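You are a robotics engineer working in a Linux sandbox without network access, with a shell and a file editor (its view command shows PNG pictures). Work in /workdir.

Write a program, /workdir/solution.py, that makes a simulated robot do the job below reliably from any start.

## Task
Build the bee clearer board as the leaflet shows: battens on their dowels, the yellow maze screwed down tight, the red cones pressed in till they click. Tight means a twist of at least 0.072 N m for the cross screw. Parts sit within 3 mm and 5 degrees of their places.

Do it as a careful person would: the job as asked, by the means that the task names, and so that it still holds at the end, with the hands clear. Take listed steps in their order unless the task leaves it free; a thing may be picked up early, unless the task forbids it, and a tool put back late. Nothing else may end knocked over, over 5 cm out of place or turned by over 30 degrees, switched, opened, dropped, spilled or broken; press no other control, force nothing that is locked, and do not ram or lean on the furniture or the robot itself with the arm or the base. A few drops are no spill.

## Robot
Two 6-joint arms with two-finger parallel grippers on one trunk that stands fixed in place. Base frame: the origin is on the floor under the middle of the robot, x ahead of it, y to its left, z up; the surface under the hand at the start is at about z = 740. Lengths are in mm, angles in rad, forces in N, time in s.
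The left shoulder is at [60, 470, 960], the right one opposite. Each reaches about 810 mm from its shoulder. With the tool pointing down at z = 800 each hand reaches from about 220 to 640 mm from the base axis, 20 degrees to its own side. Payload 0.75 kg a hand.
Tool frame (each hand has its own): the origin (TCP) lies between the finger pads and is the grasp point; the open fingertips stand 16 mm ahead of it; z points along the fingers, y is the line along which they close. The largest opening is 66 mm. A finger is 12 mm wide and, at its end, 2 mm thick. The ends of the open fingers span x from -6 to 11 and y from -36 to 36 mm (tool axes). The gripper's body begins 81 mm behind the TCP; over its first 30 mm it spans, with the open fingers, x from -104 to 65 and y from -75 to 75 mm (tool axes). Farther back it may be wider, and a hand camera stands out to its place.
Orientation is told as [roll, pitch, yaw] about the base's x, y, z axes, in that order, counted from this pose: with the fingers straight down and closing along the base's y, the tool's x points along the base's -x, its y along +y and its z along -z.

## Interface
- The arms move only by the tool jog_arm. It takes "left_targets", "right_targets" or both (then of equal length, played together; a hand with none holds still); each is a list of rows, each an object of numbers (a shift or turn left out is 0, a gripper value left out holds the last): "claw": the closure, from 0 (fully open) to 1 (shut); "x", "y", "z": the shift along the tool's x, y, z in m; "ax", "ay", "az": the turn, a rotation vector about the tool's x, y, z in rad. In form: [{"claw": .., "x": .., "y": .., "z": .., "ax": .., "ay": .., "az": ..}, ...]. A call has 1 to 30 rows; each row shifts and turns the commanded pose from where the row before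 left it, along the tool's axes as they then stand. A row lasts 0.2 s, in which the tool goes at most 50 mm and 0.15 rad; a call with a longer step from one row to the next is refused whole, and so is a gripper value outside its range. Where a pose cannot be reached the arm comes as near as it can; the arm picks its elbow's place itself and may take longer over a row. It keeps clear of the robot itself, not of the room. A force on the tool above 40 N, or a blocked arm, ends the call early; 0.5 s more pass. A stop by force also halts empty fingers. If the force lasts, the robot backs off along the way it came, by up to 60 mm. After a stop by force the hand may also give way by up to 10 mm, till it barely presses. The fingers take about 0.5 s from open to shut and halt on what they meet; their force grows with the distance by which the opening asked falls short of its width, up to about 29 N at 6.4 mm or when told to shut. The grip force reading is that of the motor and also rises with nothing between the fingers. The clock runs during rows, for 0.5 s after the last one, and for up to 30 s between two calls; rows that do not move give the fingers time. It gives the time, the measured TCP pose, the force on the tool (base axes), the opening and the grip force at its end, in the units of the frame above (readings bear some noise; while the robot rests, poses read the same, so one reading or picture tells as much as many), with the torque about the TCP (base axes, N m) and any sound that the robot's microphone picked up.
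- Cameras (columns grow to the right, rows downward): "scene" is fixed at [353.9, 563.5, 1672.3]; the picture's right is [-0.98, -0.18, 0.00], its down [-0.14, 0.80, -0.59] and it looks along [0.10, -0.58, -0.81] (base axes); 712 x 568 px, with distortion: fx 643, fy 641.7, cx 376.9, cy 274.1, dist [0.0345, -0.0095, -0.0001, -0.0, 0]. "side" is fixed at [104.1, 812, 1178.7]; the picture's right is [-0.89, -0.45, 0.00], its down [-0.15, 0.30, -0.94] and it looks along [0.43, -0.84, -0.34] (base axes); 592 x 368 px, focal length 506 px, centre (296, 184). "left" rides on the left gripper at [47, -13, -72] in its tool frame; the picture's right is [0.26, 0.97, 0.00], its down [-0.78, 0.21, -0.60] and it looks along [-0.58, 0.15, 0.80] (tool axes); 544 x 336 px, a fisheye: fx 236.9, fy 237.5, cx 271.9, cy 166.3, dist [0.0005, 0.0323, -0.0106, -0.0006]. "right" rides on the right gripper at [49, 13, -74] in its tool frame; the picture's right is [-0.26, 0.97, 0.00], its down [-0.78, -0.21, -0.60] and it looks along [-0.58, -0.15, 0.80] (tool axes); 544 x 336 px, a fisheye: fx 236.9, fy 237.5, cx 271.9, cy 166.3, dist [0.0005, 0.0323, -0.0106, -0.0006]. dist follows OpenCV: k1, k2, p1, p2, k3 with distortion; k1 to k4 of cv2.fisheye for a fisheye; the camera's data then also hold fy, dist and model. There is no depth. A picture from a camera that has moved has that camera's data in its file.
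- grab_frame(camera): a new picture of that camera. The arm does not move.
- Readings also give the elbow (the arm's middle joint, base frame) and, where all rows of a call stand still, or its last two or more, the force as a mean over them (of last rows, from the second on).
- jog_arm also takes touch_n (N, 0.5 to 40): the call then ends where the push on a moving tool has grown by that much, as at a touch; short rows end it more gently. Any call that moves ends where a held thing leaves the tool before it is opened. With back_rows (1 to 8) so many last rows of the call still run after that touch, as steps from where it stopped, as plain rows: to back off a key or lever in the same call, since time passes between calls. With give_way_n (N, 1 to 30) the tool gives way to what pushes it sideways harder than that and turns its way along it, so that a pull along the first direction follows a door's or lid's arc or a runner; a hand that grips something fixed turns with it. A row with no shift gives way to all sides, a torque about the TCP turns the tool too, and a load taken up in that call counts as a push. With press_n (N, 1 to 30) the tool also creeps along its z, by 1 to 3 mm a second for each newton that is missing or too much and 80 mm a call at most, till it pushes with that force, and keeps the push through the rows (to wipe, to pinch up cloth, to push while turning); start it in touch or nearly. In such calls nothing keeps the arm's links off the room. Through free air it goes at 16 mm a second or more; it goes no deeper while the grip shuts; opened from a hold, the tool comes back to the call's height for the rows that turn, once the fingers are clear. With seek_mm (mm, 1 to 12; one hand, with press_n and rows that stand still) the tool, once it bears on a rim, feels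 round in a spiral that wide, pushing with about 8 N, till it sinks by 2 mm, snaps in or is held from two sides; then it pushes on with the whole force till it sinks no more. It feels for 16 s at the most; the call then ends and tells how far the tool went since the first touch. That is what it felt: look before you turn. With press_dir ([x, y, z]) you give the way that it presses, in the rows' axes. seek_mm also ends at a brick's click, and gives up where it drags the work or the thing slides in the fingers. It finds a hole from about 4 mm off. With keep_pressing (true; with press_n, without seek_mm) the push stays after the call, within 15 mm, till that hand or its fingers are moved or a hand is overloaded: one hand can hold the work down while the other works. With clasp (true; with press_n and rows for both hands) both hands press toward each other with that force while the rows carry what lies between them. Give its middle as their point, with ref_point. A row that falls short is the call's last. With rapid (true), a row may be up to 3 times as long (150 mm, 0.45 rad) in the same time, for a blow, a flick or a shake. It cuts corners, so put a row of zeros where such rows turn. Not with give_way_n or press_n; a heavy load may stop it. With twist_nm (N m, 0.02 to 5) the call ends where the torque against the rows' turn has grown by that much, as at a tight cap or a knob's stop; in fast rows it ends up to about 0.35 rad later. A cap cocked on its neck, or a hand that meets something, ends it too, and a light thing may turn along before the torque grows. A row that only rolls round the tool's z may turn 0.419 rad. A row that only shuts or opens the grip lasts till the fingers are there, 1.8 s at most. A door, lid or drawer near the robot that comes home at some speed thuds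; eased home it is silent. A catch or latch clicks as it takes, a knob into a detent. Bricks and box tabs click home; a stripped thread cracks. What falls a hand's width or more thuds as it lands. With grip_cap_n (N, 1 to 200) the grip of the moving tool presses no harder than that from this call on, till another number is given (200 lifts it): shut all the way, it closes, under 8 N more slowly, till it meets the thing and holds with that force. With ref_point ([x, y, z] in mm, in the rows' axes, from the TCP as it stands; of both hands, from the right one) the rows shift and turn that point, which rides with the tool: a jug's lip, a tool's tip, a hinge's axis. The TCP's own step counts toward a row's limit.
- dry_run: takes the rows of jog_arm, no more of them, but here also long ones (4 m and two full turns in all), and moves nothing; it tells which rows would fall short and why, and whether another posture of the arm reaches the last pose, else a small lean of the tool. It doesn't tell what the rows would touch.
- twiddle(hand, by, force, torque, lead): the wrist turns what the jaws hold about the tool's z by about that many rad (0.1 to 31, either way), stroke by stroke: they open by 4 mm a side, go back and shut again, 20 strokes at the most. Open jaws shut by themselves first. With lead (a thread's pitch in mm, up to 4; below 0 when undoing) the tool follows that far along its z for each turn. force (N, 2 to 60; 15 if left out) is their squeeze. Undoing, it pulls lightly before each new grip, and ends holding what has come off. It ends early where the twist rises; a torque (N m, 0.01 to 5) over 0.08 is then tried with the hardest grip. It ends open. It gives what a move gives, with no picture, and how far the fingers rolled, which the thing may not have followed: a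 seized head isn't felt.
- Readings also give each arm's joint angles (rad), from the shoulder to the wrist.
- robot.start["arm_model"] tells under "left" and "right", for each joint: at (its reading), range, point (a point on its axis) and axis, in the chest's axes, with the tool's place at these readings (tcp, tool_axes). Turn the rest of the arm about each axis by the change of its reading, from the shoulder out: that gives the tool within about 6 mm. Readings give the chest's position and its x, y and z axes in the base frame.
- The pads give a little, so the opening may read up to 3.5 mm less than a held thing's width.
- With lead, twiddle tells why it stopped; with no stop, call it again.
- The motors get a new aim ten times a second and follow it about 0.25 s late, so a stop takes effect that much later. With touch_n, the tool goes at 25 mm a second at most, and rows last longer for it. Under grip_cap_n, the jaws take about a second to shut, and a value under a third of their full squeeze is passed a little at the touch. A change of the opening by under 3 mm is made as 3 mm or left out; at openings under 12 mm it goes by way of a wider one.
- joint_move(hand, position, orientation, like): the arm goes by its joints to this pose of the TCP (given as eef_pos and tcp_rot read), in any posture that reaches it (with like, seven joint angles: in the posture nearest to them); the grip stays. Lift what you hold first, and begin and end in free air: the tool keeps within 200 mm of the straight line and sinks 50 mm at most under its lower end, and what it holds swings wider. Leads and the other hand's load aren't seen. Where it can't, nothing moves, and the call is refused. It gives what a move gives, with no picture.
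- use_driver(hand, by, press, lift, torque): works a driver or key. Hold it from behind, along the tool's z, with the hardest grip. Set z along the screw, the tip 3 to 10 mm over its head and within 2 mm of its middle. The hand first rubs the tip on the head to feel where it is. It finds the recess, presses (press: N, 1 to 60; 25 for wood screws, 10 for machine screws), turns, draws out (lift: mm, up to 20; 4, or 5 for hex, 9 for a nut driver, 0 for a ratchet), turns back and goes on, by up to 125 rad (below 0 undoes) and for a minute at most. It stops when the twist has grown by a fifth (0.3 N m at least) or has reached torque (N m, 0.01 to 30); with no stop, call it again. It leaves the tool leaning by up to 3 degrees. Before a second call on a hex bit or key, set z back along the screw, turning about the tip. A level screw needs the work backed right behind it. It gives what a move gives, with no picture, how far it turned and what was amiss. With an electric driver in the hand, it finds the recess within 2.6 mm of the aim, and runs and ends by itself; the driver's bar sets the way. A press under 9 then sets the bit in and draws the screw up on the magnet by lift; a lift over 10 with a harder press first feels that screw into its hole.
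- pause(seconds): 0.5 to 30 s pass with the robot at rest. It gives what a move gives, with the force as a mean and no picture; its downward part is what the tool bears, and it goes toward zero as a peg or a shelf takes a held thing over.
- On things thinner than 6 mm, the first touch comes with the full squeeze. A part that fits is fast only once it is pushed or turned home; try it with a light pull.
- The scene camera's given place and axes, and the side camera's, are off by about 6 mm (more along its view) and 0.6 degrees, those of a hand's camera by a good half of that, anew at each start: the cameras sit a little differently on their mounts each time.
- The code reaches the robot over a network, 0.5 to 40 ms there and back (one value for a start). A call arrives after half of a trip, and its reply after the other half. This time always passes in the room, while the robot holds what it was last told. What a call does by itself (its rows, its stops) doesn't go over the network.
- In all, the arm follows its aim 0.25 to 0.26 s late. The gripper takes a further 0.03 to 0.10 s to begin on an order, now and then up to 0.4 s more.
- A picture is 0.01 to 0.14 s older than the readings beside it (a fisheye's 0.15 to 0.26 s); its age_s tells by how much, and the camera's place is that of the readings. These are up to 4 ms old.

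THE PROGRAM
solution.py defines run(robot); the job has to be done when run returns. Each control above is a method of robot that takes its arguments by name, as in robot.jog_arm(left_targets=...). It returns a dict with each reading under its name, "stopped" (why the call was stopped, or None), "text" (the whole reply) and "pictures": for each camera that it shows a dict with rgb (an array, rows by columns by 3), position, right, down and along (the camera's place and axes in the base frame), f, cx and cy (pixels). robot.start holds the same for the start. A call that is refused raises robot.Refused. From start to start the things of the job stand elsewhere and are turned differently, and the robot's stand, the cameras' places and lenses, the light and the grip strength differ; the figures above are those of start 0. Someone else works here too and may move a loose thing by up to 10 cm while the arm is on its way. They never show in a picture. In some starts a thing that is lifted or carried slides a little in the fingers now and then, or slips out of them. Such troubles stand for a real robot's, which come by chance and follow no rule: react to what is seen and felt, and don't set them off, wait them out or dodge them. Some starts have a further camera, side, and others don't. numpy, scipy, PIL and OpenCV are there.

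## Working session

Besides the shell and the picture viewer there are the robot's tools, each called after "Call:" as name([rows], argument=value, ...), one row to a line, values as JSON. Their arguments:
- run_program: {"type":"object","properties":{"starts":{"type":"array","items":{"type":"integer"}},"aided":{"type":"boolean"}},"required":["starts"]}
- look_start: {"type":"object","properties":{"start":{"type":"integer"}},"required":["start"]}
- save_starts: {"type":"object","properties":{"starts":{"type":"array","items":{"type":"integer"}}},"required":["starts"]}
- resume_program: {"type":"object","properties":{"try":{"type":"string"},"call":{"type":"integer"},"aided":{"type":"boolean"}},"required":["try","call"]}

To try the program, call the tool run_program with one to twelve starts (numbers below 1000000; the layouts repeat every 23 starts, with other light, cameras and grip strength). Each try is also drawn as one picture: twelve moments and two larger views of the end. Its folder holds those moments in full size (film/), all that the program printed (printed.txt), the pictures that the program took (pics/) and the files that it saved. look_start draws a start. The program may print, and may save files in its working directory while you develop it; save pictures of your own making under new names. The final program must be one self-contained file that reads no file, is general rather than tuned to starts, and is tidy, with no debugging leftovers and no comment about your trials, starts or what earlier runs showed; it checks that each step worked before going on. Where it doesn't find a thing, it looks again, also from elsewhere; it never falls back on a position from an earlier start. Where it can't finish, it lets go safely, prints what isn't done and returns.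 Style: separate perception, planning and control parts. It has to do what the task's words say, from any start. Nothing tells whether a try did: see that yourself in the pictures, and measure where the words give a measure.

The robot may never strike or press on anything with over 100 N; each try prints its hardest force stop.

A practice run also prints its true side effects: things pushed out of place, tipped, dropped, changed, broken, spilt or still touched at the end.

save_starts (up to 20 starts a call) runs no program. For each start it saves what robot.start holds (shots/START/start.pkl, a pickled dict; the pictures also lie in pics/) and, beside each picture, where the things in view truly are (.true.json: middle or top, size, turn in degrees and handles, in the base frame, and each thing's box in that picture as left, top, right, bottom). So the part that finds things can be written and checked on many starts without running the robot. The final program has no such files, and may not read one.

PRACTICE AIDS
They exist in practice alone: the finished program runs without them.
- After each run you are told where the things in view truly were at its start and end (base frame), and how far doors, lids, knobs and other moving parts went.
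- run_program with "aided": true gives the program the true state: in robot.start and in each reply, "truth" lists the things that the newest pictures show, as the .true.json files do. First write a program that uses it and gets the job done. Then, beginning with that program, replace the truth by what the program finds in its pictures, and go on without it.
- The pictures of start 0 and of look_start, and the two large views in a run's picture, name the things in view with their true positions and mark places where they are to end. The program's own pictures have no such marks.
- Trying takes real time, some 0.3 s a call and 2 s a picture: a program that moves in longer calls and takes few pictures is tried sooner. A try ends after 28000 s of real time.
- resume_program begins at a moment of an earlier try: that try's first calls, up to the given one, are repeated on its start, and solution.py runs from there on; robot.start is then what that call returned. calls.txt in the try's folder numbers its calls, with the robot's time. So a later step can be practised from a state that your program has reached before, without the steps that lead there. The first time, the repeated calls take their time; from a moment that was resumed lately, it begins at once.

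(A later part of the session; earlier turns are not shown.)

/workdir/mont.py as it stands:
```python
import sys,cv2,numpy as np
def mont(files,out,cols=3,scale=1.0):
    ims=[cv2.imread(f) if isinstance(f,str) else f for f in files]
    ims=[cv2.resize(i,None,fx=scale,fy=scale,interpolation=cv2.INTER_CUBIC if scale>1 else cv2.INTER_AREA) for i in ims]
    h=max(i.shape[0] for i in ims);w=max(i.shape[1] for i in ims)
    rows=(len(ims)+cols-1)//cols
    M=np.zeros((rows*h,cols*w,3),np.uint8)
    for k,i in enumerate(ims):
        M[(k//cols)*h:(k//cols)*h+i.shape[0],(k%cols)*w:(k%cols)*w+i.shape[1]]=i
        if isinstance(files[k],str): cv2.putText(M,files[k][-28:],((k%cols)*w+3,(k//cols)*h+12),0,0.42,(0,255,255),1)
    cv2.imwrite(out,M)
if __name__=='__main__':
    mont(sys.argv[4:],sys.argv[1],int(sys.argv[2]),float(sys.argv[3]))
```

```bash
cd /workdir && sed -n 150,461p src/50_plan.py
```

```text
        ends = np.array([arm.q, goal]) - lift * np.eye(6)[1]
        least = min(map(gap, np.linspace(*ends, steps)))
        best = max(best, (least - 20 * lift, lift))
        if least >= wanted:
            break
    return [goal] if best[1] == 0 else [*(np.array([arm.q, goal]) - best[1] * np.eye(6)[1]), goal]


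# ======================================================================================
# Planning: grips and moves
# ======================================================================================

Grip = collections.namedtuple("Grip", "tool opening cost")        # the tool in the part's axes
Move = collections.namedtuple("Move", "cost grips target")        # grips by arm


def fingertips_at(point, axes):
    """The tool pose at which the fingertips' lowest corner is level with the point."""
    corner = 5.5 * abs(axes[2, 0]) * EZ
    return pose(point + corner - axes @ (Fingers.PAD_MIDDLE, 0, Fingers.TIP), axes)


def batten_grips(batten, insets=(44,)):
    """Grips across a batten, with the camera over the nearer end."""
    return [Grip(fingertips_at(rot_z(turn) @ (inset - batten.half, 0, 3.5), tool_axes(turn, deg(lean))),
                 opening, ((lean - 10) / 18) ** 2 + abs(inset - insets[0]) / 40 + (32 - opening) / 6)
            for turn in (0, np.pi) for lean in range(-30, 51, 10) for inset in insets
            for opening in (32, 26)]


def maze_grips():
    return [Grip(fingertips_at(np.array([x, 0, 2.5]), tool_axes(turn, deg(lean))), 65,
                 (lean / 18) ** 2 + abs(x) / 20)
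            for turn in (0, np.pi) for lean in range(-30, 41, 10) for x in (0, -10, 10)]


def screw_grips():
    return [Grip(fingertips_at(-0.8 * EZ, tool_axes(turn, deg(lean))), 20, (lean / 18) ** 2)
            for turn in circle(24) for lean in range(0, 46, 4)]


def standing_cone_grips():
    """Grips from above that bring the fingertips down on the flange."""
    return [Grip(fingertips_at((Cone.FLANGE + 1.0) * EZ, tool_axes(turn, deg(lean))), 44, (lean / 8) ** 2)
            for turn in circle(24) for lean in range(0, 21, 4)]


def lying_cone_grip(turn, lean, roll=0.0, cost=0.0):
    """A grip on the band. With turn pi the camera is on the tip's side."""
    axes = rot_z(roll) @ rot_y(-Cone.LYING_TILT) @ tool_axes(turn, lean)
    return Grip(pose(Cone.BAND * EZ - axes @ Fingers.PAD, axes), 46, cost)


def carrying_cone_grips():
    return [lying_cone_grip(turn, deg(lean), deg(roll), (lean / 25) ** 2 + (roll / 12) ** 2)
            for turn in (0, np.pi) for lean in range(-40, 51, 10) for roll in range(-30, 31, 10)]


def righting_cone_grips():
    """Grips from the tip's side, so that the cone can be swung upright."""
    return [lying_cone_grip(np.pi, deg(50)), lying_cone_grip(0, deg(-40), cost=1.0)]


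def hooking(arm, frame, x, side, turn):
    """The easiest pose at which the shut fingers stand behind a side of a long part."""
    leans = deg(np.arange(10, 48, 2))
    points = apply(frame, np.array([(x, side * (22 + 12 * np.tan(lean)), 2.5) for lean in leans]))
    tools = np.array([fingertips_at(point, rot_z(heading_of(point - arm.shoulder)) @ rot_y(-lean) @ tool_axes(turn))
                      for point, lean in zip(points, leans)])
    return tools[np.argmin(strain(arm, tools) + 4 * leans)]


def teetering_cone(point, heading, tilt):
    """A cone on its collar's rim, from where it falls upright."""
    axes = rot_z(heading) @ rot_y(tilt)
    return pose(point + Cone.COLLAR * axes[:, 2] + 12.4 * np.sin(tilt) * EZ, axes)


def at_rest(shape, frame):
    """The pose that a part comes to rest in; a teetering cone falls upright."""
    if shape is not CONE or is_lying(frame):
        return frame
    rim = apply(frame, -Cone.COLLAR * EZ)
    return pose(rim + (Cone.COLLAR - 12.4 * np.sin(tilt_of(frame))) * EZ)


def grips_for(shape, frame):
    if shape is CONE:
        return carrying_cone_grips() if is_lying(frame) else standing_cone_grips()
    return batten_grips(SHORT, (98, 72, 44)) if shape is SHORT else maze_grips() if shape is MAZE else screw_grips()


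def grip_strains(arm, frames, grips):
    """For each pose of a part and each grip, how ill it suits the arm."""
    tools = np.array([grip.tool for grip in grips])
    return strain(arm, np.array(frames)[:, None] @ tools) + [grip.cost for grip in grips]


def upright_strain(arms, points):
    """How ill it suits the better arm to reach the points from straight above."""
    return np.min([strain(arm, np.array([fingertips_at(point, tool_axes(heading_of(point - arm.shoulder)))
                                         for point in points])) for arm in arms], 0)


def cheapest(moves):
    return min((move for move in moves if move is not None), key=lambda move: move.cost, default=None)


class Planner:
    """Chooses grips, resting places and the board's working place."""

    EASY = 7.0

    def __init__(self, arms, room, board):
        self.arms, self.room, self.board = arms, room, board

    def move(self, part, grips, targets, extra=0.0, start=None, accept=None, arms=None):
        """The easiest way for an arm to take the part to one of the targets, or None.

        Extra adds a cost to each target; accept may turn a target down; start replaces the part's pose.
        """
        arms, targets = arms or self.arms, np.array(targets)
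        start = part.frame if start is None else start
        if not len(targets):
            return None
        costs = np.full((len(arms), len(grips), len(targets)), np.inf)
        for a, arm in enumerate(arms):
            taking = grip_strains(arm, [start], grips)[0]
            for g in np.argsort(taking)[:min(np.isfinite(taking).sum(), 60)]:
                taking[g] += self.room.crowding(start @ grips[g].tool, grips[g].opening, [part])
                if np.isfinite(taking[g]):
                    costs[a, g] = taking[g] + strain(arm, targets @ grips[g].tool) + extra
        best, accepted, weighed = Move(np.inf, None, None), {}, 0
        for a, g, t in zip(*np.unravel_index(np.argsort(costs, axis=None), costs.shape)):
            if costs[a, g, t] >= best.cost - 0.2 or weighed > 400 or len(accepted) > 60:
                break
            if accepted.get(t, True):
                weighed += 1
                cost = costs[a, g, t] + self.room.crowding(targets[t] @ grips[g].tool, grips[g].opening, [part])
                if cost < best.cost and t not in accepted:
                    accepted[t] = accept is None or accept(targets[t])
                if cost < best.cost and accepted[t]:
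                    best = Move(cost, {arms[a]: grips[g]}, targets[t])
        return best if best.grips else None

    def two_handed(self, batten, target, extra=0.0):
        """The move that takes a long batten to a target by both ends, or None."""
        cost, grips = extra, {}
        for arm in self.arms:
            side = np.sign(arm.shoulder[1] * batten.frame[1, 0])
            own = [grip for grip in batten_grips(LONG, (44, 28, 70, 110)) if grip.tool[0, 3] * side > 0]
            move = self.move(batten, own, [target], arms=[arm])
            if move is None:
                return None
            cost, grips = cost + move.cost, grips | move.grips
        return Move(cost, grips, target)

    def ride(self, batten):
        """A move that lays a long batten on the board, by both ends or else by its middle, or None."""
        def crowded(frame):
            return self.room.gaps(apply(frame, outline_points(LONG)), [batten, self.board]).min() < 5

        places = [pose((x, y, 0)) for x in (0, 35, -35, 70, 105) for y in (45, 55)]
        frames = [self.board.frame @ place for place in places]
        extras = [abs(place[0, 3]) / 25 + 50 * crowded(frame) for place, frame in zip(places, frames)]
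        return cheapest([self.two_handed(batten, frame, extra) for frame, extra in zip(frames, extras)]
                        + [self.move(batten, batten_grips(LONG, (LONG.half,)), frames, np.add(extras, 14))])

    def raking(self, part):
        """A stroke of the shut fingers that hooks the far side of a long part and swings that end nearer.

        Gives the arm and its tool's poses, or None.
        """
        half, outline = part.shape.blocks[:, 1, 0].max(), outline_points(part.shape)
        best = (np.inf, None)
        for arm, end, swing in itertools.product(self.arms, (1, -1), deg([50, 35, 20])):
            far = np.sign(part.frame[:3, 1] @ (part.frame[:3, 3] - arm.shoulder))
            pivot = -0.35 * half * end * EX
            frames = [part.frame @ pose(pivot, rot_z(-end * far * angle)) @ pose(-pivot)
                      for angle in np.linspace(0, swing, 5)]
            if any(self.room.gaps(apply(frame, outline), [part] + self.room.of(BLOCK)).min() < 0 for frame in frames[1:]):
                continue
            afterwards = grip_strains(arm, frames[-1:], grips_for(part.shape, part.frame)).min()
            for turn in deg([0, 30, -30, 90, -90]):
                tools = np.array([hooking(arm, frame, end * (half - 18), far, turn) for frame in frames])
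                cost = strain(arm, tools).max() + min(afterwards, 20) + 1 / swing + abs(turn)
                if cost < best[0]:
                    cost += max(self.room.crowding(tool, 0, [part]) for tool in tools)
                    best = min(best, (cost, (arm, tools)), key=lambda pair: pair[0])
        note("rake", best[0])  # DEV
        return best[1]

    def fitting(self, part, slot, start=None):
        """The move that takes a part straight to its slot, or None."""
        targets = self.board.frame @ slot.seats @ pose(Screw.STANDING * EZ * (part.shape is SCREW))
        if part.shape is LONG:
            return self.two_handed(part, targets[0])
        return self.move(part, grips_for(part.shape, pose()), targets, start=start)

    def _fitting_strain(self, slot, frames):
        """Roughly how hard it is to take a part from each of these poses to its slot."""
        grips, costs = grips_for(slot.shape, pose()), []
        for arm in self.arms:
            seating = grip_strains(arm, self.board.frame @ slot.seats, grips).min(0)
            easy = np.argsort(seating)[:16]
            costs.append((grip_strains(arm, frames, [grips[g] for g in easy]) + seating[easy]).min(1))
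        return np.min(costs, 0)

    def _nearby(self, part, frames, costs, count):
        """The cheapest of the poses and their costs, the way there included."""
        costs = costs + norm(frames[:, :3, 3] - part.frame[:3, 3]) / 150
        best = np.argsort(costs)[:min(count, np.isfinite(costs).sum())]
        return frames[best], costs[best]

    def relay(self, part, slot):
        """A move to a place from which the part can be fitted, or None."""
        if part.shape is LONG:
            return None if part.carrier is self.board else self.ride(part)
        free = FreeRoom(self.room, self.board, part)
        beds = free.beds(part.shape) if part.shape is not CONE else np.array(
            [pose(spot + Cone.COLLAR * EZ, rot_z(yaw)) for spot in free.spots(28) for yaw in circle(6)])
        if not len(beds):
            return None

        def can_be_fitted(bed):
            then = self.fitting(part, slot, bed)
            return then is not None and then.cost < self.EASY

        beds, costs = self._nearby(part, beds, self._fitting_strain(slot, beds), 900)
        return self.move(part, grips_for(part.shape, part.frame), beds, costs, accept=can_be_fitted)

    def righting(self, cone, slot, reserved=()):
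        """The next move for a lying cone: upright, best within the slot's reach, or to where that can be done."""
        free = FreeRoom(self.room, self.board, cone, reserved)
        spots = free.spots(28)
        if not len(spots):
            return None
        standing = np.array([pose(spot + Cone.COLLAR * EZ) for spot in spots])
        onward = upright_strain(self.arms, spots)
        if slot is not None:
            onward = np.minimum(onward + 3, self._fitting_strain(slot, standing))

        def swing(start):
            extra = onward + norm(spots - start[:3, 3]) / 150
            best = np.argsort(extra)[:20]
            targets = [teetering_cone(spot, heading, deg(16)) for spot in spots[best] for heading in circle(18)]
            return self.move(cone, righting_cone_grips(), targets, np.repeat(extra[best], 18), start)

        def can_be_righted(bed):
            then = swing(bed)
            return then is not None and then.cost < onward.min() + 6

        direct, beds = swing(cone.frame), free.beds(CONE)
        if not len(beds) or direct is not None and direct.cost < onward.min() + 7:
            return direct
        ease = np.min([grip_strains(arm, beds, righting_cone_grips()).min(1) for arm in self.arms], 0)
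        beds, costs = self._nearby(cone, beds, ease, 600)
        return self.move(cone, carrying_cone_grips(), beds, costs, accept=can_be_righted) or direct

    def clearing(self, part, reserved):
        """A move that takes a part out of reserved room, or None."""
        move = self.righting(part, None, reserved) if part.shape is CONE and is_lying(part.frame) else None
        free = FreeRoom(self.room, self.board, part, reserved)
        beds = free.beds(part.shape) if is_lying(part.frame) or part.shape is not CONE else np.array(
            [pose(spot + Cone.COLLAR * EZ, rot_z(yaw)) for spot in free.spots(28) for yaw in circle(6)])
        if move is not None or not len(beds):
            return move
        return self.move(part, grips_for(part.shape, part.frame), *self._nearby(part, beds, 0.0, 900))

    def board_way(self, place):
        """The room that the board and the fingers on it need on the way to a place."""
        twist = twist_between(self.board.frame, place)
        middles = [0] + [batten.local[0, 3] for batten in self.room.of(LONG) if batten.carrier is self.board]
        outline = Lump(((min(middles) - 270, -115, -9), (max(middles) + 270, 128, 40)))
        return [Part(outline, nudged(self.board.frame, share * twist)) for share in np.linspace(0, 1, 7)]

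    def intruders(self, way):
        """The things on the table that stand in a way."""
        def intrudes(thing):
            points = apply(thing.frame, outline_points(thing.shape))
            return self.room.distances(points, way).min() < min(self.room.distances(points, way[:1]).min() - 2, 0)

        return [thing for thing in self.room.things if self.board not in (thing, thing.carrier) and intrudes(thing)]

    def working_place(self):
        """Where the board is to lie so that the arms reach all of it."""
        places = np.array([flat_pose(x, y, TABLE + Board.THICK, np.pi / 2)
                           for x in self.room.front + np.arange(97, 200, 12) for y in np.arange(-200, 30, 12)])
        costs = norm(places[:, :3, 3] - self.board.frame[:3, 3]) / 250
        screws = [screw.frame[:3, 3] for screw in self.room.of(SCREW)]
        fetcher = min(self.arms, key=lambda arm: sum(norm(screw - arm.shoulder) for screw in screws))
        for slot in SLOTS:
            seats = places @ slot.seats[0]
            if slot.shape is LONG:
                for arm in self.arms:
                    own = [grip for grip in batten_grips(LONG) if grip.tool[0, 3] * arm.shoulder[1] > 0]
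                    costs += grip_strains(arm, seats, own).min(1)
            elif slot.shape in (SCREW, CONE):
                costs += upright_strain(self.arms, seats[:, :3, 3]) * (2 if slot.shape is SCREW else 1)
            if slot.shape is SCREW:
                costs += grip_strains(fetcher, seats, screw_grips()).min(1)
        least, best = np.inf, self.board.frame
        for index in np.argsort(costs):
            if costs[index] >= least:
                break
            inside = [thing.shape for thing in self.intruders(self.board_way(places[index]))]
            cost = costs[index] + sum(1.5 if shape in (SHORT, MAZE, CONE) else 50 for shape in inside
                                      if shape is not LONG)
            if cost < least:
                least, best = cost, places[index]
        note("place", best[:2, 3], least)  # DEV
        return best
```

```bash
cd /workdir && cat src/65_sight.py; cat dev/lib.py
```

```text
# ======================================================================================
# Control: looking
# ======================================================================================

class Sight:
    """Looks through the hand cameras and keeps the things' poses up to date."""

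    IN_HAND = np.array([1.5, 0.6, 1.0, 0.02, 0.04, 0.015])
    IN_BOTH_HANDS = np.array([1.5, 0.6, 1.0, 0.02, 0.004, 0.004])
    BY_THE_HEAD = np.array([0.7, 0.4, 0.3, 0.015, 0.035, 0.001])

    def __init__(self, rig, room):
        self.rig, self.room = rig, room
        self.board = Part(BOARD, None)
        self.forget()

    def forget(self):
        """Starts the calibration afresh."""
        models = {hand: arm.model for hand, arm in self.rig.arms.items()}
        self.calibration = Calibration(models, self.board)

    def board_was_touched(self):
        self.calibration.board_may_have_moved(2.0, 0.006)

    @property
    def assembly(self):
        return Assembly([thing for thing in self.room.things if thing.seat is not None])

    def _in_the_way(self, part):
        """The things that may hide a part; an obstacle's box is too rough for that."""
        return [thing for thing in self.room.things if thing is not part and not isinstance(thing.shape, Lump)]

    def board_in(self, arm, view):
        """The board's pose as this hand will meet it."""
        assembly, loose = self.assembly, [thing for thing in self._in_the_way(self.board) if thing.seat is None]
        for distance, turn in ((0.3, 0.001), (8.0, 0.03)):
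            self.calibration.board_may_have_moved(distance, turn)
            frame = self.calibration.see_board(arm.hand, arm.q, view, assembly, loose)
            if frame is not None:
                return frame
        raise Mishap("the board is not seen where it was")

    def _best(self, view, part, starts, prior, pivot):
        lever = carried(pivot, starts[0][:3, 3])
        if part.shape is SCREW and part.carrier in self.rig.arms.values():
            fit = best_fit(view, HELD_SCREW, starts, lever @ prior @ lever.T)
        else:
            fit = best_fit(view, part.shape, starts, lever @ prior @ lever.T, self._in_the_way(part))
        note(part.shape.name, view, fit, starts[0])  # DEV
        return fit

    @staticmethod
    def _convinces(fit, shape):
        least = (0.5, 5) if shape is SCREW else (0.6, 10)
        return fit.good(*least) and fit.missed < 0.58

    def _fit(self, view, part, start, prior, pivot):
        fit = self._best(view, part, [start] * 3, prior, pivot)
        if not self._convinces(fit, part.shape):
            raise Mishap(f"the {part.shape.name} is not seen where it was")
        return fit.frame

    def resting(self, arm, view, part, across=2.5, turn=0.03, askew=False):
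        """The pose of a part that lies about where it is thought to; askew, it may be propped up on something."""
        pivot = arm.tool[:3, 3] * (1, 1, 0) + part.frame[2, 3] * EZ
        turn *= 4 if part.shape is CONE else 1
        prior = spread(across, 0.5, 0.02 if part.shape is CONE else 0.004, turn)
        if part.shape is CONE:
            pivot = part.frame[:3, 3]
        prior += self.calibration.doubt(arm.hand, arm.q, pivot) + askew * spread(0, 4, 0.05, 0)
        return squared_up(part.shape, self._fit(view, part, part.frame, prior, pivot))

    def locate(self, arm, view, part):
        """The pose of a part that is to be gripped, as this hand will meet it."""
        if part.seat is not None:
            return self.board_in(arm, view) @ part.local
        if part.carrier is not None and part.carrier.shape is BLOCK:
            return self.resting(arm, view, part.carrier) @ part.local
        for across, turn, askew in ((2.5, 0.03, False), (7, 0.08, False), (5, 0.05, True)):
            with contextlib.suppress(Mishap):
                part.frame = self.resting(arm, view, part, across, turn, askew)
                return part.frame
        raise Mishap(f"the {part.shape.name} is not seen where it was")

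    def held(self, arm, view, hold):
        """Measures how a held part lies in this hand; it may have slid or swung between the pads."""
        part, expected, axes = hold.part, hold.expected(arm), np.kron(np.eye(2), arm.tool[:3, :3])
        deviations = (self.BY_THE_HEAD if part.shape is SCREW else
                      self.IN_BOTH_HANDS if len(hold.arms) == 2 else self.IN_HAND)
        prior = axes @ np.diag(deviations ** 2) @ axes.T
        pivot = expected[:3, 3] if part.shape is SCREW else apply(arm.tool, Fingers.PAD)
        fit = self._best(view, part, [expected] * 3, prior, pivot)
        if fit.support < 0.88 or not self._convinces(fit, part.shape):
            slides = [axes @ (x * deviations[0], 0, z, 0, swing * deviations[4], 0)
                      for swing in (0, -7, 7) for z in (0, 4, -4) for x in (0, -4.5, 4.5, -9, 9)]
            starts = [nudged(expected, carried(pivot, expected[:3, 3]) @ slide) for slide in slides]
            other = self._best(view, part, starts, 5 * prior, pivot)
            if other.support > fit.support + 0.12 or other.support > 0.75 and not self._convinces(fit, part.shape):
                fit = other
        if self._convinces(fit, part.shape):
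            hold.regrip(arm, inverse(fit.frame) @ arm.tool)

    def held_on_its_tip(self, arm, view, hold, height):
        """Measures a held screw whose tip stands at a known height, which tells its distance from the camera."""
        expected = hold.expected(arm)
        tip = apply(expected, -Screw.LENGTH * EZ)
        standing = view.eye + (tip - view.eye) * (height - view.eye[2]) / (tip[2] - view.eye[2])
        starts = [pose(standing, rot(swing * arm.tool[:3, 1])) @ shifted(expected, -tip)
                  for swing in (0, 0, 0.07, -0.07, 0.14, -0.14, 0.21, -0.21)]
        fit = self._best(view, hold.part, starts, spread(0.7, 0.15, 0.03, 0.001), standing)
        hold.regrip(arm, inverse(fit.frame if self._convinces(fit, SCREW) else starts[0]) @ arm.tool)

    def off_seat(self, arm, view, part, seat):
        """How far each hole of a part seems to lie from its seat; its height is less sure and counts half."""
        seated = self.board_in(arm, view) @ seat
        prior = spread(1.2, 2.0, 2.0 / norm(part.shape.holes).max(), 0.01)
        found, wanted = (apply(frame, part.shape.holes)
                         for frame in (self._fit(view, part, seated, prior, seated[:3, 3]), seated))
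        return np.maximum(norm(cross(found - wanted, unit(wanted - view.eye))), (found - wanted)[:, 2] / 2)

    def screw_seat(self, arm, view, seat):
        """Where a screw's seat on the maze is, as this hand will meet it."""
        (maze,) = self.room.of(MAZE)
        self.board_was_touched()
        with contextlib.suppress(Mishap):
            self.board_in(arm, view)
        return self.resting(arm, view, maze, 1.5, 0.01) @ inverse(maze.local) @ seat

    def standing_proud(self, view, screw, seated, expected):
        """How far a screw's head stands above its seat."""
        start = raised(seated, expected)
        frame = self._fit(view, screw, start, spread(0.25, 1.2, 0.015, 0.001), start[:3, 3])
        return frame[2, 3] - seated[2, 3]
import glob,sys,pickle,time,os
sys.path.insert(0,'/workdir');sys.path.insert(0,'/workdir/dev')
for _f in sorted(glob.glob('/workdir/src/*.py')): exec(compile(open(_f).read(),_f,'exec'),globals())
np.set_printoptions(precision=2,suppress=True,linewidth=170)
from mont import mont
class Rec:
    """records all calls to log.pkl (appended)"""
    def __init__(s,robot):
        s.r=robot;s.start=robot.start;s.Refused=robot.Refused;s.f=open('log.pkl','wb');s.n=0;s.last=None
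        pickle.dump(('start',{},robot.start),s.f)
    def __getattr__(s,name):
        def f(**k):
            s.n+=1;s.last=name
            r=getattr(s.r,name)(**k);pickle.dump((name,k,r),s.f);s.f.flush();return r
        return f
    def note(s,name,**k): pickle.dump(('note:'+name,k,None),s.f);s.f.flush()
def readlog(d):
    out=[];f=open((glob.glob(f'/workdir/runs/{d}/log.pkl') or glob.glob(f'/workdir/runs/{d}*/log.pkl'))[0],'rb')
    while True:
        try: out.append(pickle.load(f))
        except EOFError: return out
def start(s): return pickle.load(open(f'/workdir/shots/{s}/start.pkl','rb'))
def draw(view,fits=(),scale=1):
    im=np.clip(view.rgb,0,255).astype(np.uint8)[:,:,::-1].copy();im[view.usable==0]=im[view.usable==0]//2+(40,0,40)
    im=cv2.resize(im,None,fx=scale,fy=scale,interpolation=cv2.INTER_CUBIC)
    for f in fits:
        if not hasattr(f,'search'): continue
        for u,ok in zip(f.search.pixels,f.on_edge): cv2.circle(im,tuple(np.rint((u+0.5)*scale-0.5).astype(int)),1,(0,200,0) if ok else (255,0,255),-1)
    return im
def logpics(run):
    L=readlog(run);out=[];last=None
    for n,k,r in L:
        if r is not None and r.get('time_s') is not None: last=r
        if n=='grab_frame': out.append((k['camera'],r['pictures'][k['camera']],last))
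    return L[0][2],out
STATE={'k':0}
def note(label,*a):
    x=STATE.get('x');n=(x.robot.n+x.calls0) if x else 0
    if a and isinstance(a[0],View):
        view,fit=a[0],(a[1] if len(a)>1 else None);os.makedirs('v',exist_ok=True);STATE['k']+=1;k=STATE['k']
        cv2.imwrite(f'v/{k:03d}{label[:6].replace(" ","")}.jpg',draw(view,[fit] if fit else []),[1,93])
        a=(f'#{k}',)+(('%.2f %d w%.2f'%(fit.support,fit.found,fit.weakest),twist_between(a[2],fit.frame)*[1,1,1,1e3,1e3,1e3]) if fit else ())
    if label=='stock':
        os.makedirs('v',exist_ok=True);STATE['k']+=1;cv2.imwrite(f"v/{STATE['k']:03d}stock.jpg",draw_room(*a));a=(f"#{STATE['k']}",a[1].front,a[1].right,[(t.shape.name[:5],t.frame[:2,3]) for t in a[1].things])
    def f(v):
        if isinstance(v,np.ndarray): return '('+' '.join('%.1f'%u for u in v.ravel())+')'
        if isinstance(v,(list,tuple)): return ' '.join(map(f,v))
        return '%.2f'%v if isinstance(v,float) else str(v)
    with open('log.txt','a') as o: print(f'[{n}]',label,f(a),file=o)
SHARED=dict(BOARD=BOARD,MAZE=MAZE,CONE=CONE,SCREW=SCREW,BLOCK=BLOCK,LONG=LONG,SHORT=SHORT)
def dump(o,path):
    class P(pickle.Pickler):
        def persistent_id(s,v): return next((k for k,u in SHARED.items() if u is v),None)
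    with open(path,'wb') as f: P(f).dump(o)
def undump(path):
    class U(pickle.Unpickler):
        def persistent_load(s,k): return SHARED[k]
    return U(open(path,'rb')).load()

def draw_room(ch,room,im=None):
    im=np.dstack([ch.blend(lambda c:c[...,k]) for k in (2,1,0)]).clip(0,255).astype(np.uint8)[::-1,::-1].copy()
    P=lambda p:np.rint(np.c_[(ch.HIGH[1]-p[:,1]),(ch.HIGH[0]-p[:,0])]/ch.cell-1).astype(np.int32)
    for t in room.things:
        lo,hi=t.shape.blocks[:,0].min(0),t.shape.blocks[:,1].max(0)
        cv2.polylines(im,[cv2.convexHull(P(apply(t.frame,box_points(lo,hi,1000))))],True,(0,0,255) if hi[2]>100 else (255,0,255) if isinstance(t.shape,Lump) else (0,255,0))
    cv2.polylines(im,[P(np.array([[900,room.right],[room.front,room.right],[room.front,640]]))],False,(255,255,0))
    return im
def keyof(r): return '%.2f_%s'%(r['time_s'],'_'.join('%.3f'%v for v in r['left_joint angles']+r['right_joint angles']))
class Stop(BaseException): pass
def checkpoint(job):
    x=STATE.get('x')
    if x is None: return
    n=x.robot.n+x.calls0;os.makedirs('ck',exist_ok=True)
    if x.robot.n and x.robot.last!='jog_arm': job.rig.call('pause',seconds=0.5);n+=1
    r=job.rig.robot;job.rig.robot=None;dump((job,n),f'ck/{n}.ck');job.rig.robot=r
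    if x.robot.n: open('/workdir/runs/index.txt','a').write(f'{keyof(job.rig.reply)} {os.getcwd()}/ck/{n}.ck\n')
    note('CK','t=%.0f cpu=%.0f wall=%.0f'%(job.rig.reply['time_s'],time.process_time(),time.time()-x.t0))
    if x.stop(job): raise Stop
def resumed(robot):
    paths=[l.split()[1] for l in open('/workdir/runs/index.txt') if l.split()[0]==keyof(robot.start)]
    return undump(paths[0])
def mend(job):
    job.__dict__.setdefault('rakes',0);job.survey.__dict__.setdefault('rounds',1);job.survey.__dict__.setdefault('places',[]);job.survey.__dict__.setdefault('mounted',list(job.arms))
def main(robot,stop=lambda job:False,hook=None):
    import types,traceback
    cv2.setNumThreads(1)
    rec=Rec(robot);x=STATE['x']=types.SimpleNamespace(robot=rec,calls0=0,stop=stop,t0=time.time())
    if robot.start['time_s']>0: job,x.calls0=resumed(robot);job.rig.robot=rec;mend(job)
    else: job=Job(rec)
    try:
        if hook is None or not hook(job): job.run()
    except Stop: print('stopped')
    except Exception: note('CRASH',traceback.format_exc());print('CRASH',traceback.format_exc()[-300:])
    note('END','t=%.0f cpu=%.0f wall=%.0f'%(job.rig.reply['time_s'],time.process_time(),time.time()-x.t0))
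def trace_move(arm,before,path,heading,free):
    with open('moves.pkl','ab') as f: pickle.dump((arm.hand,before,np.array(path),heading,arm.aim,arm.q,arm.lag,free),f)

class Replay:
    """feeds a run's logged replies again, from a checkpoint on"""
    class Refused(Exception): pass
    def __init__(s,run,ck):
        s.L=[e for e in readlog(run) if not e[0].startswith('note')];s.start=s.L[0][2]
        first=int(open(f'/workdir/runs/{run}/log.txt').readline()[1:].split(']')[0]) if s.start['time_s']>0 else 0
        s.k=ck-first;s.n=ck
    def __getattr__(s,name):
        def f(**k):
            s.k+=1;s.n+=1
            if s.k>=len(s.L) or s.L[s.k][0]!=name: raise Stop
            return s.L[s.k][2]
        return f
def replay(run,ck,catch,until=10**9):
    """catch(n,label,*a) sees each note"""
    g=globals();r=Replay(run,ck)
    job=undump(f'/workdir/runs/{run}/ck/{ck}.ck')[0];job.rig.robot=r;STATE['job']=job;mend(job)
    def note(l,*a):
        if r.n>until: raise Stop
        catch(r.n,l,*a)
    old=g['note'],g['checkpoint'];g['note']=note
    def cp(j):
        if r.k+1<len(r.L) and r.L[r.k+1][0]=='pause': r.pause()
    g['checkpoint']=cp
    try: job.run()
    except Stop: pass
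    g['note'],g['checkpoint']=old
    return job
def crop(view,fit,point,half=50,scale=4):
    u=view.project(np.array([point]))[0];im=draw(view,[fit] if fit else [],scale);x,y=np.rint(u*scale).astype(int);h=half*scale
    im=cv2.copyMakeBorder(im,h,h,h,h,cv2.BORDER_CONSTANT);return im[y:y+2*h,x:x+2*h].copy()
def cases(shape,held=None,runs='05*'):
    for p in sorted(glob.glob(f'/workdir/data/{runs}.ck')):
        seen=set()
        for c in undump(p)[0]:
            if c['shape'] is shape and held in (None,c['held']) and c['n'] not in seen:
                seen.add(c['n']);c['view'].rgb=c['view'].rgb.astype(np.float32);c['run']=p.split('start')[-1][:-3];yield c
def refit(c,prior=None,n=3):
    lever=carried(c['pivot'],c['start'][:3,3]);p=c['prior'] if prior is None else prior
    return best_fit(c['view'],c['shape'],[c['start']]*n,lever@p@lever.T,c['others'])
```

```bash
cd /workdir && cat src/30_fit.py; grep -n "class Batten" -A75 src/20_shapes.py
```

```text
# ======================================================================================
# Perception: fitting shapes to pictures
# ======================================================================================

def spread(across, height, tilt, turn):
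    """The covariance of a twist, from its standard deviations."""
    return np.diag(np.square([across, across, height, tilt, tilt, turn]))


def carried(origin, point):
    """The matrix that retells a twist about origin as a twist about point."""
    matrix = np.eye(6)
    matrix[:3, 3:] = cross(np.eye(3), point - origin).T
    return matrix


class View:
    """A picture with its lens, its camera's pose and the pixels that show the room."""

    IMAGE_CIRCLE = 1.1

    def __init__(self, picture, camera):
        self.rgb = picture["rgb"].astype(np.float32)
        self.lens, self.camera = Lens(picture), camera
        self.usable = np.zeros(self.rgb.shape[:2], np.uint8)
        self.usable[3:-3, 3:-3] = 1
        if self.lens.fisheye:
            rows, columns = np.indices(self.usable.shape)
            radius = np.hypot(columns - self.lens.centre[0], rows - self.lens.centre[1])
            self.usable[radius > self.IMAGE_CIRCLE * self.lens.focal[0]] = 0

    @property
    def eye(self):
        return self.camera[:3, 3]

    def project(self, points):
        return self.lens.project((points - self.eye) @ self.camera[:3, :3])

    def sees(self, points):
        pixels = np.rint(self.project(points)).astype(int)
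        columns, rows = np.moveaxis(np.clip(pixels, 0, self.lens.size - 1), -1, 0)
        return (self.usable[rows, columns] > 0) & ((points - self.eye) @ self.camera[:3, 2] > 5)

    def sample(self, pixels):
        pixels = pixels.astype(np.float32)
        return cv2.remap(self.rgb, pixels[..., 0], pixels[..., 1], cv2.INTER_LINEAR,
                         borderMode=cv2.BORDER_REPLICATE)

    def hide_fingers(self, tool, opening):
        for hull in Fingers(opening).hulls():
            pixels = cv2.convexHull(np.rint(self.project(apply(tool, hull))).astype(np.int32))
            cv2.fillConvexPoly(self.usable, pixels, 0)
            cv2.polylines(self.usable, [pixels], True, 0, 4)


class Fit:
    """A shape's pose in one view, its covariance, and how much of the shape was found.

    The support is the share of the expected edges that were found. Of the edges that fix a level
    direction, weakest is the least share that was found and missed the greatest that was not.
    """

    def __init__(self, frame, covariance, search=None, on_edge=None):
        self.frame, self.covariance = frame, covariance
        self.found, self.support, self.weakest, self.missed = 0.0, 0.0, 0.0, 1.0
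        if search is not None:
            self.found = search.worth[on_edge].sum()
            self.support = self.found / max(search.worth.sum(), 1)
            shares = np.linalg.inv(search.hold() + 0.5 * np.eye(2))
            self.weakest = np.linalg.eigvals(shares @ search.hold(on_edge)).real.min()
            self.missed = np.linalg.eigvals(shares @ search.hold(~on_edge)).real.max()

    def good(self, support=0.65, found=30):
        return self.support >= support and self.found >= found


class EdgeSearch:
    """The tone's drops across each visible edge of a shape, within a reach in pixels."""

    LEAST_DROP, EDGE_NOISE = 9.0, 0.55

    def __init__(self, view, shape, frame, others):
        edges = moved_edges(frame, shape.edges(apply(inverse(frame), view.eye)))
        points = edges[:, 0]
        keep = view.sees(points)
        keep[keep] = ~hidden(view.eye, points[keep], others)
        edges, points = edges[keep], points[keep]
        pixels = view.project(points)
        along = (view.project(points + 0.1 * edges[:, 1]) - pixels) / 0.1
        normals = unit(along)[:, ::-1] * (1, -1)
        outward = np.sum(normals * (view.project(points + 0.3 * edges[:, 2]) - pixels), 1)
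        normals *= np.sign(outward)[:, None]
        gradient = np.stack([np.sum(normals * (view.project(points + 0.1 * axis) - pixels), 1) / 0.1
                             for axis in np.eye(3)], 1)
        self.view, self.pixels, self.normals, self.tones = view, pixels, normals, edges[:, 3]
        self.jacobian = np.hstack([gradient, cross(points - frame[:3, 3], gradient)])
        # Samples that crowd into the same pixels must not count as independent.
        self.worth = np.minimum(norm(along) / 4, 1.5)

    def hold(self, chosen=slice(None)):
        """How firmly the chosen edges fix the shape in the two level directions."""
        level = unit(self.jacobian[chosen, :2])
        return level.T * self.worth[chosen] @ level

    def uncertainty(self, covariance):
        """How far, in pixels, most edges may lie from where they are expected."""
        variances = np.sum(self.jacobian @ covariance * self.jacobian, 1)
        return np.sqrt(np.percentile(variances, 85))

    def scan(self, reach):
        steps = np.arange(-reach - 1, reach + 1.01, 0.5)
        across = self.pixels[:, None] + steps[:, None] * self.normals[:, None]
        sideways = self.normals[:, None, ::-1] * (1, -1)
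        colours = sum(self.view.sample(across + side * sideways) for side in (-0.8, 0, 0.8)) / 3
        tone = np.einsum("nsc,nc->ns", colours, self.tones)
        self.drops = np.maximum(tone[:, :-4] + tone[:, 1:-3] - tone[:, 3:-1] - tone[:, 4:], 0) / 2
        self.steps = steps[2:-2]

    def best_guess(self, mean, covariance, blur, rng):
        """The twist that lays most edges on drops, by drawing and narrowing."""
        scores = ndimage.gaussian_filter1d(np.tanh(self.drops / 40), 2 * blur, axis=1)
        scores *= self.worth[:, None]
        scores[:, [0, -1]] = 0
        rows = np.arange(0, len(scores), 1 + len(scores) // 150)
        floor = 1e-4 * covariance
        for _ in range(4):
            twists = rng.multivariate_normal(mean, covariance, 700, check_valid="ignore")
            index = np.rint((twists @ self.jacobian[rows].T - self.steps[0]) * 2).astype(int)
            total = scores[rows, np.clip(index, 0, len(self.steps) - 1)].sum(1)
            best = twists[np.argsort(-total)[:25]]
            mean, covariance = best.mean(0), 1.3 * np.cov(best.T) + floor
        return mean

    def match(self, twist, slack):
        """For each edge the offset of the likeliest drop, and its weight."""
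        drops, expected = self.drops, self.jacobian @ twist
        peaks = (drops >= np.roll(drops, 1, 1)) & (drops >= np.roll(drops, -1, 1))
        nearness = np.exp(-0.125 * ((self.steps - expected[:, None]) / slack) ** 2)
        index = np.clip((drops * peaks * nearness).argmax(1), 1, len(self.steps) - 2)
        before, peak, after = (drops[np.arange(len(index)), index + k] for k in (-1, 0, 1))
        bend = np.minimum(before - 2 * peak + after, -1e-6)
        offsets = self.steps[index] + 0.5 * np.clip(0.5 * (before - after) / bend, -1, 1)
        weights = (peak > self.LEAST_DROP) / (1 + ((offsets - expected) / slack) ** 2) ** 2
        return offsets, weights * self.worth


def fit_shape(view, shape, start, prior, others=(), seed=0):
    """Moves a shape from its start pose, within the prior covariance, onto the view's edges."""
    rng, information = np.random.default_rng(seed), np.linalg.inv(prior)
    frame, doubt, reach, rounds_at_finest = start, prior, None, 0
    while rounds_at_finest < 2:
        search = EdgeSearch(view, shape, frame, others)
        if len(search.pixels) < 6:
            return Fit(start, prior)
        reach = min(2.5 * search.uncertainty(prior), 40) if reach is None else reach / 2.2
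        reach = max(np.ceil(reach), 3)
        rounds_at_finest += reach == 3
        search.scan(reach)
        so_far, twist = twist_between(start, frame), np.zeros(6)
        if reach > 4:
            twist = search.best_guess(twist, doubt, reach / 8, rng)
        for slack in (reach / 6 + 0.5, reach / 12 + 0.6, 0.8, 0.8):
            offsets, weights = search.match(twist, slack)
            weighted = search.jacobian.T * weights / search.EDGE_NOISE ** 2
            covariance = np.linalg.inv(information + weighted @ search.jacobian)
            twist = covariance @ (weighted @ offsets - information @ so_far)
        frame, doubt = nudged(frame, twist), doubt / 5 + covariance
    offsets, weights = search.match(twist, 1.0)
    on_edge = weights > 0.25 * search.worth
    fit = Fit(frame, covariance, search, on_edge)
    fit.search, fit.on_edge, fit.offsets = search, on_edge, offsets - search.jacobian @ twist  # DEV
    return fit


def best_fit(view, shape, starts, prior, others=()):
    """The best of the fits from several start poses."""
    fits = []
    for seed, start in enumerate(starts):
        fits.append(fit_shape(view, shape, start, prior, others, seed))
        if fits[-1].good(0.9, 20) and fits[-1].missed < 0.4:
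            break
    return max(fits, key=lambda fit: fit.support ** 2 * np.sqrt(fit.found))


136:class Batten:
137-    """Origin in the middle of the underside, x along the length; each end is halved."""
138-
139-    WIDTH, HEIGHT, LAP, HOLE = 20.0, 18.0, 20.4, 3.2
140-    GRIPPED = (14, 22)
141-
142-    def __init__(self, name, length, laps_below):
143-        self.name, self.half, self.pitch = name, length / 2, length / 2 - 10
144-        self.shoulder, w, h = self.half - self.LAP, self.WIDTH / 2, self.HEIGHT
145-        self.lap = (0, h / 2) if laps_below else (h / 2, h)
146-        self.holes = np.array([(side * self.pitch, 0, self.lap[0]) for side in (1, -1)])
147-        self.blocks = np.array([[(-self.shoulder, -w, 0), (self.shoulder, w, h)],
148-                                [(self.shoulder, -w, self.lap[0]), (self.half, w, self.lap[1])],
149-                                [(-self.half, -w, self.lap[0]), (-self.shoulder, w, self.lap[1])]])
150-
151-    def _one_half(self, eye):
152-        w, s, e = self.WIDTH / 2, self.shoulder, self.half
153-        lap = [(s, -w), (e, -w), (e, w), (s, w)]
154-        return np.concatenate(
155-            [wall(a, b, *self.lap, eye, ORANGE, 2) for a, b in zip(lap, lap[1:])]
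156-            + [wall(a, b, 0, self.HEIGHT, eye, ORANGE, 4) for a, b in (((0, -w), (s, -w)), ((s, w), (0, w)))]
157-            + [ring(np.array([self.pitch, 0, self.lap[1]]), self.HOLE, -1, LIT, 14)])
158-
159-    def edges(self, eye):
160-        turn = pose(axes=rot_z(np.pi))
161-        edges = np.concatenate([self._one_half(eye), moved_edges(turn, self._one_half(apply(turn, eye)))])
162-        return edges[~blocked(eye, edges[:, 0], self.blocks, -0.3)]
163-
164-
165-class Maze:
166-    """Origin in the middle of the underside, x along the length."""
167-
168-    name = "maze"
169-    HEIGHT, PEG_HOLE, SCREW_HOLE = 10.0, 2.5, 2.45
170-    GRIPPED = (50, 58)
171-    CORNERS = [(82, -9), (82, 9), (18, 28), (-18, 28), (-82, 9), (-82, -9), (-18, -28), (18, -28)]
172-
173-    def __init__(self):
174-        self.holes = np.array([side * Board.PEG * EX for side in (1, -1)])
175-        self.rings = [ring(np.array([side * x, 0, self.HEIGHT]), radius, -1, BRIGHT_YELLOW, 12, 2)
176-                      for side in (1, -1)
177-                      for x, radius in ((Board.PEG, self.PEG_HOLE), (Board.INSERT, self.SCREW_HOLE))]
178-        self.blocks = np.array([[(-x, -y, 0), (x, y, self.HEIGHT)]
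179-                                for x, y in ((82, 12), (68, 17), (50, 23), (30, 28))], float)
180-
181-    def edges(self, eye):
182-        return np.concatenate([wall(a, b, 0, self.HEIGHT, eye, YELLOW, brow=BRIGHT_YELLOW)
183-                               for a, b in sides(self.CORNERS)] + self.rings)
184-
185-
186-class Cone:
187-    """Origin in the middle of the flange's underside, z towards the tip."""
188-
189-    name = "cone"
190-    COLLAR, FLANGE, BAND, TIP, BAND_RADIUS = 6.2, 2.0, 13.3, 45.8, 14.7
191-    LYING_TILT, LYING_HEIGHT = deg(106.5), 17.0
192-    SECTIONS = [(-COLLAR, 12.4, 0, 12.4), (0, 17.9, FLANGE, 17.9), (FLANGE, BAND_RADIUS, BAND, 14.1),
193-                (BAND, 14.0, 30, 9.2), (30, 9.2, TIP, 4.7)]
194-    GRIPPED = (22, 38)
195-    blocks, holes = turned_blocks(SECTIONS), np.array([-COLLAR * EZ])
196-
197-    def edges(self, eye):
198-        return turned_silhouette(self.SECTIONS, eye, RED)
199-
200-
201-class Screw:
202-    """Origin in the middle of the head's underside, z up."""
203-
204-    name = "screw"
205-    LENGTH, HEAD, HEAD_RADIUS, PITCH = 16.0, 4.0, 4.3, 0.8
206-    STANDING = 5.0                          # how proud its head stands when the thread first bears
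207-    SECTIONS = [(-LENGTH, 1.8, 0.8 - LENGTH, 2.3), (0.8 - LENGTH, 2.3, 0, 2.3),
208-                (0, HEAD_RADIUS, 3.0, HEAD_RADIUS), (3.0, HEAD_RADIUS, HEAD, 3.5)]
209-    GRIPPED = (5.5, 10)
210-    blocks, holes = turned_blocks(SECTIONS[1:]), np.array([-LENGTH * EZ])
211-
```

```bash
cd /workdir && sed -n '/^\[154\]/,/^\[330\]/p' runs/067_start137/log.txt | cut -c1-230 | head -90; cat dev/st.py
```

```text
[154] CK t=252 cpu=47 wall=334
[154] WORK left short batten (709.7 204.2 738.9)
[154] fit left 2.54 19.87
[155] travel 1 (0.5 0.7 2.4 7.7 -9.3 -4.8)
[156] travel 1 (-4.4 -4.4 -5.6 2.6 10.3 -1.2)
[157] short batten #64 0.98 136 w0.93 (-1.1 -0.1 0.2 4.9 -3.6 -1.4)
[160] reached (-0.4 0.7 -0.2 -5.7 3.5 4.0)
[161] shut 19.00 25.00
[163] travel 3 (1.5 -4.2 5.2 -11.0 -14.2 -1.3)
[164] short batten #65 0.87 94 w0.70 (-0.4 0.2 0.5 -5.1 -7.2 3.5)
[164] short batten #66 0.88 95 w0.73 (-0.4 0.2 0.5 -6.2 -7.0 3.5)
[164] board #67 0.97 115 w0.90 (1.6 -0.7 -0.4 1.6 -0.2 4.5)
[167] over (3.7 -4.5 22.1 3.5 -5.0 30.2) (-1.0 0.6 -2.1)
[168] landed (-0.5 -5.4 9.4 -0.5 -5.4 9.4) (-2.1 2.5 1.9)
[171] home (3.0 -2.6 4.9 3.0 -2.2 7.1) (1.9 -3.7 -2.0)
[174] travel 1 (0.2 0.7 -0.9 3.2 3.7 1.4)
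[175] board #68 0.45 84 w0.38 (-0.8 -2.4 -1.4 0.4 -1.5 -9.7)
[175] board #69 0.69 127 w0.38 (-12.6 -5.7 1.4 -3.1 0.6 -56.8)
[176] travel 1 (1.0 0.4 0.6 -5.5 -4.7 1.3)
[177] board #70 0.79 194 w0.53 (0.5 0.4 0.4 1.3 0.9 1.4)
[177] short batten #71 0.89 92 w0.74 (-1.5 -7.4 1.9 -17.4 -57.7 -54.8)
[177] sits short batten (0.4 14.4)
[178] travel 1 (-0.9 -0.3 0.5 -0.4 3.0 -1.0)
[179] board #72 0.70 169 w0.15 (-1.1 -0.7 1.0 -1.8 1.8 -3.7)
[179] short batten #73 0.90 113 w0.88 (0.4 -6.2 3.2 -21.8 -59.2 -52.8)
[179] sits short batten (0.8 13.5)
[179] MISHAP the short batten does not sit on its seat
[181] CK t=311 cpu=56 wall=409
[182] travel 1 (-1.0 0.2 -0.1 -11.2 -2.7 0.6)
[183] travel 1 (-1.2 -0.1 -0.4 3.4 -0.1 2.7)
[184] board #74 0.99 192 w0.98 (0.6 -0.5 0.2 0.7 -2.2 1.7)
[185] travel 1 (0.1 -0.6 -3.3 4.2 9.9 4.1)
[186] board #75 0.95 189 w0.82 (-0.2 0.7 0.1 -1.3 0.1 -4.3)
[187] travel 1 (-0.9 -0.4 -0.4 0.8 -12.3 -0.8)
[188] board #76 0.97 212 w0.90 (0.8 0.7 0.3 1.2 -2.6 3.9)
[189] travel 1 (0.1 -1.0 4.5 -14.9 -4.1 -0.9)
[190] board #77 0.98 159 w0.97 (-0.0 -0.2 0.3 -0.0 -1.4 0.0)
[191] travel 1 (-1.4 1.1 -4.4 3.9 12.3 9.2)
[192] board #78 0.93 162 w0.91 (0.2 -0.1 1.3 -2.1 -1.0 -1.5)
[193] travel 1 (0.0 0.9 -2.8 1.7 6.4 -6.3)
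[194] board #79 0.99 85 w0.00 (0.4 -0.1 0.4 -0.7 -0.1 0.5)
[195] travel 1 (-0.5 1.3 2.2 -10.8 -8.2 4.3)
[196] travel 1 (0.5 -0.2 2.0 1.9 -16.2 5.3)
[197] board #80 0.96 140 w0.95 (-1.1 -1.0 0.1 -1.3 0.3 0.4)
[198] travel 1 (-1.3 -0.9 -6.6 -5.5 19.2 5.5)
[199] board #81 0.94 179 w0.86 (1.0 0.3 0.4 1.1 -1.9 1.6)
[200] travel 1 (1.5 -0.2 2.8 4.4 -15.1 -1.6)
[201] board #82 1.00 203 w0.98 (-0.5 0.3 -0.5 -0.3 0.1 0.6)
[202] travel 3 (-1.7 2.1 -3.8 24.7 5.6 -17.6)
[203] board #83 0.99 73 w0.98 (-0.3 -0.8 -0.3 -0.8 -0.1 0.7)
[204] travel 3 (0.8 2.0 -0.5 -0.1 1.4 6.9)
[205] board #84 1.00 91 w0.99 (0.0 -0.1 -0.1 -0.3 -0.3 0.7)
[206] travel 1 (-0.9 1.7 -3.0 -3.1 10.3 3.6)
[207] board #85 0.00 0 w0.00 (0.0 0.0 0.0 0.0 0.0 0.0)
[207] board #86 0.00 0 w0.00 (0.0 0.0 0.0 0.0 0.0 0.0)
[208] travel 1 (3.4 0.2 5.4 -1.3 -17.2 -2.9)
[208] find short batten 0.54 (662.0 335.0) 0.94
[208] find short batten 0.43 (560.0 512.0) 0.00
[208] find short batten 0.39 (545.0 389.0) 0.00
[208] find short batten 0.36 (398.0 131.0) 0.95
[208] find maze 0.57 (536.0 -475.0) 0.96
[208] find cone 0.41 (455.0 239.0) 0.99
[208] find cone 0.37 (446.0 -604.0) 0.88
[208] find cone 0.37 (371.0 284.0) 0.99
[208] find cone 0.35 (353.0 -523.0) 0.97
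[208] stock #87 296.00 -613.00 board (397.3 -104.6) long  (302.3 -105.2) long  (492.3 -104.0) screw (667.8 -483.3) screw (667.9 -461.3) screw (667.8 -505.3) short (658.0 332.9) short (396.4 136.6) maze (537.3 -475.8) cone (447.8 2
[208] CK t=356 cpu=73 wall=478
[208] WORK left short batten (396.4 136.6 748.7)
[208] fit left 0.00 10.09
[209] travel 1 (-2.1 -2.9 -0.9 4.5 -1.2 -5.4)
[210] short batten #88 0.85 89 w0.83 (11.3 2.8 1.9 -3.3 -10.5 21.6)
[213] reached (-0.4 0.8 -0.9 3.8 2.9 -1.0)
[214] shut 19.00 25.00
[216] travel 3 (-0.3 -1.1 0.4 -6.0 1.0 8.1)
[217] short batten #89 0.97 70 w0.94 (-2.1 0.2 0.7 -29.3 -16.7 -3.2)
[217] board #90 1.00 77 w0.99 (0.2 0.3 -0.2 0.3 -0.5 2.3)
[219] over (3.0 -4.5 21.8 2.8 -4.6 30.9) (1.3 0.3 -0.7)
[220] landed (-1.2 -7.3 11.7 -1.2 -8.2 11.4) (-3.9 3.7 6.1)
[223] home (0.6 0.4 1.1 0.6 -1.3 1.3) (2.3 -3.7 -2.9)
[226] travel 1 (0.6 0.4 -0.1 1.4 1.0 -3.5)
[227] board #91 0.72 133 w0.60 (-0.5 -0.2 0.3 -2.3 1.6 -4.7)
[227] short batten #92 1.00 118 w0.94 (-0.8 -0.5 4.8 -62.5 47.4 0.8)
[227] sits short batten (4.7 0.2)
[228] travel 1 (1.0 0.3 -0.1 -0.2 -4.2 3.3)
[229] board #93 0.70 174 w0.51 (0.2 -0.1 0.0 0.1 -0.2 0.7)
[229] short batten #94 0.76 93 w0.19 (1.1 -3.0 7.9 28.7 35.5 5.3)
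[230] travel 1 (-0.7 -1.3 0.5 -4.9 2.9 -7.8)
[231] board #95 0.69 168 w0.14 (-1.1 0.2 0.8 -1.7 1.7 -1.5)
[231] short batten #96 0.76 98 w0.35 (-1.2 -2.6 6.0 51.6 56.8 -1.8)
[231] MISHAP the short batten does not sit on its seat
"""st.py RUNPREFIX: one line of events per run"""
import sys,glob,re
for d in sorted(sum((glob.glob(f'/workdir/runs/{p}*/log.txt') for p in sys.argv[1:]),[])):
    out=[];last=None
    for l in open(d):
        m=re.match(r'\[(\d+)\] (\S+) ?(.*)',l)
        if not m: continue
        n,k,r=m.groups()
        if k=='WORK':
            name=''.join(w[0] for w in r.split('(')[0].split())
            if name!=last: out.append(f' |{name}@{n} ')
            last=name
        out.append({'down':'d','peck':'p','landed':'l','shift':'>','press':'.','stroke':'~' if 'torque grew' not in r else '!','stock':'S','rake':'R'}.get(k,''))
        if k=='MISHAP': out.append(f' [{n}:{r[:48]}] ')
        if k=='CRASH': out.append(f' [{n}:CRASH] ')
        if k=='END': out.append(f' END {n}')
    s=re.sub(r'([~.p])\1{3,}',lambda m:m.group(1)+str(len(m.group(0))),''.join(out))
    print(d.split('/')[-2],s)
```

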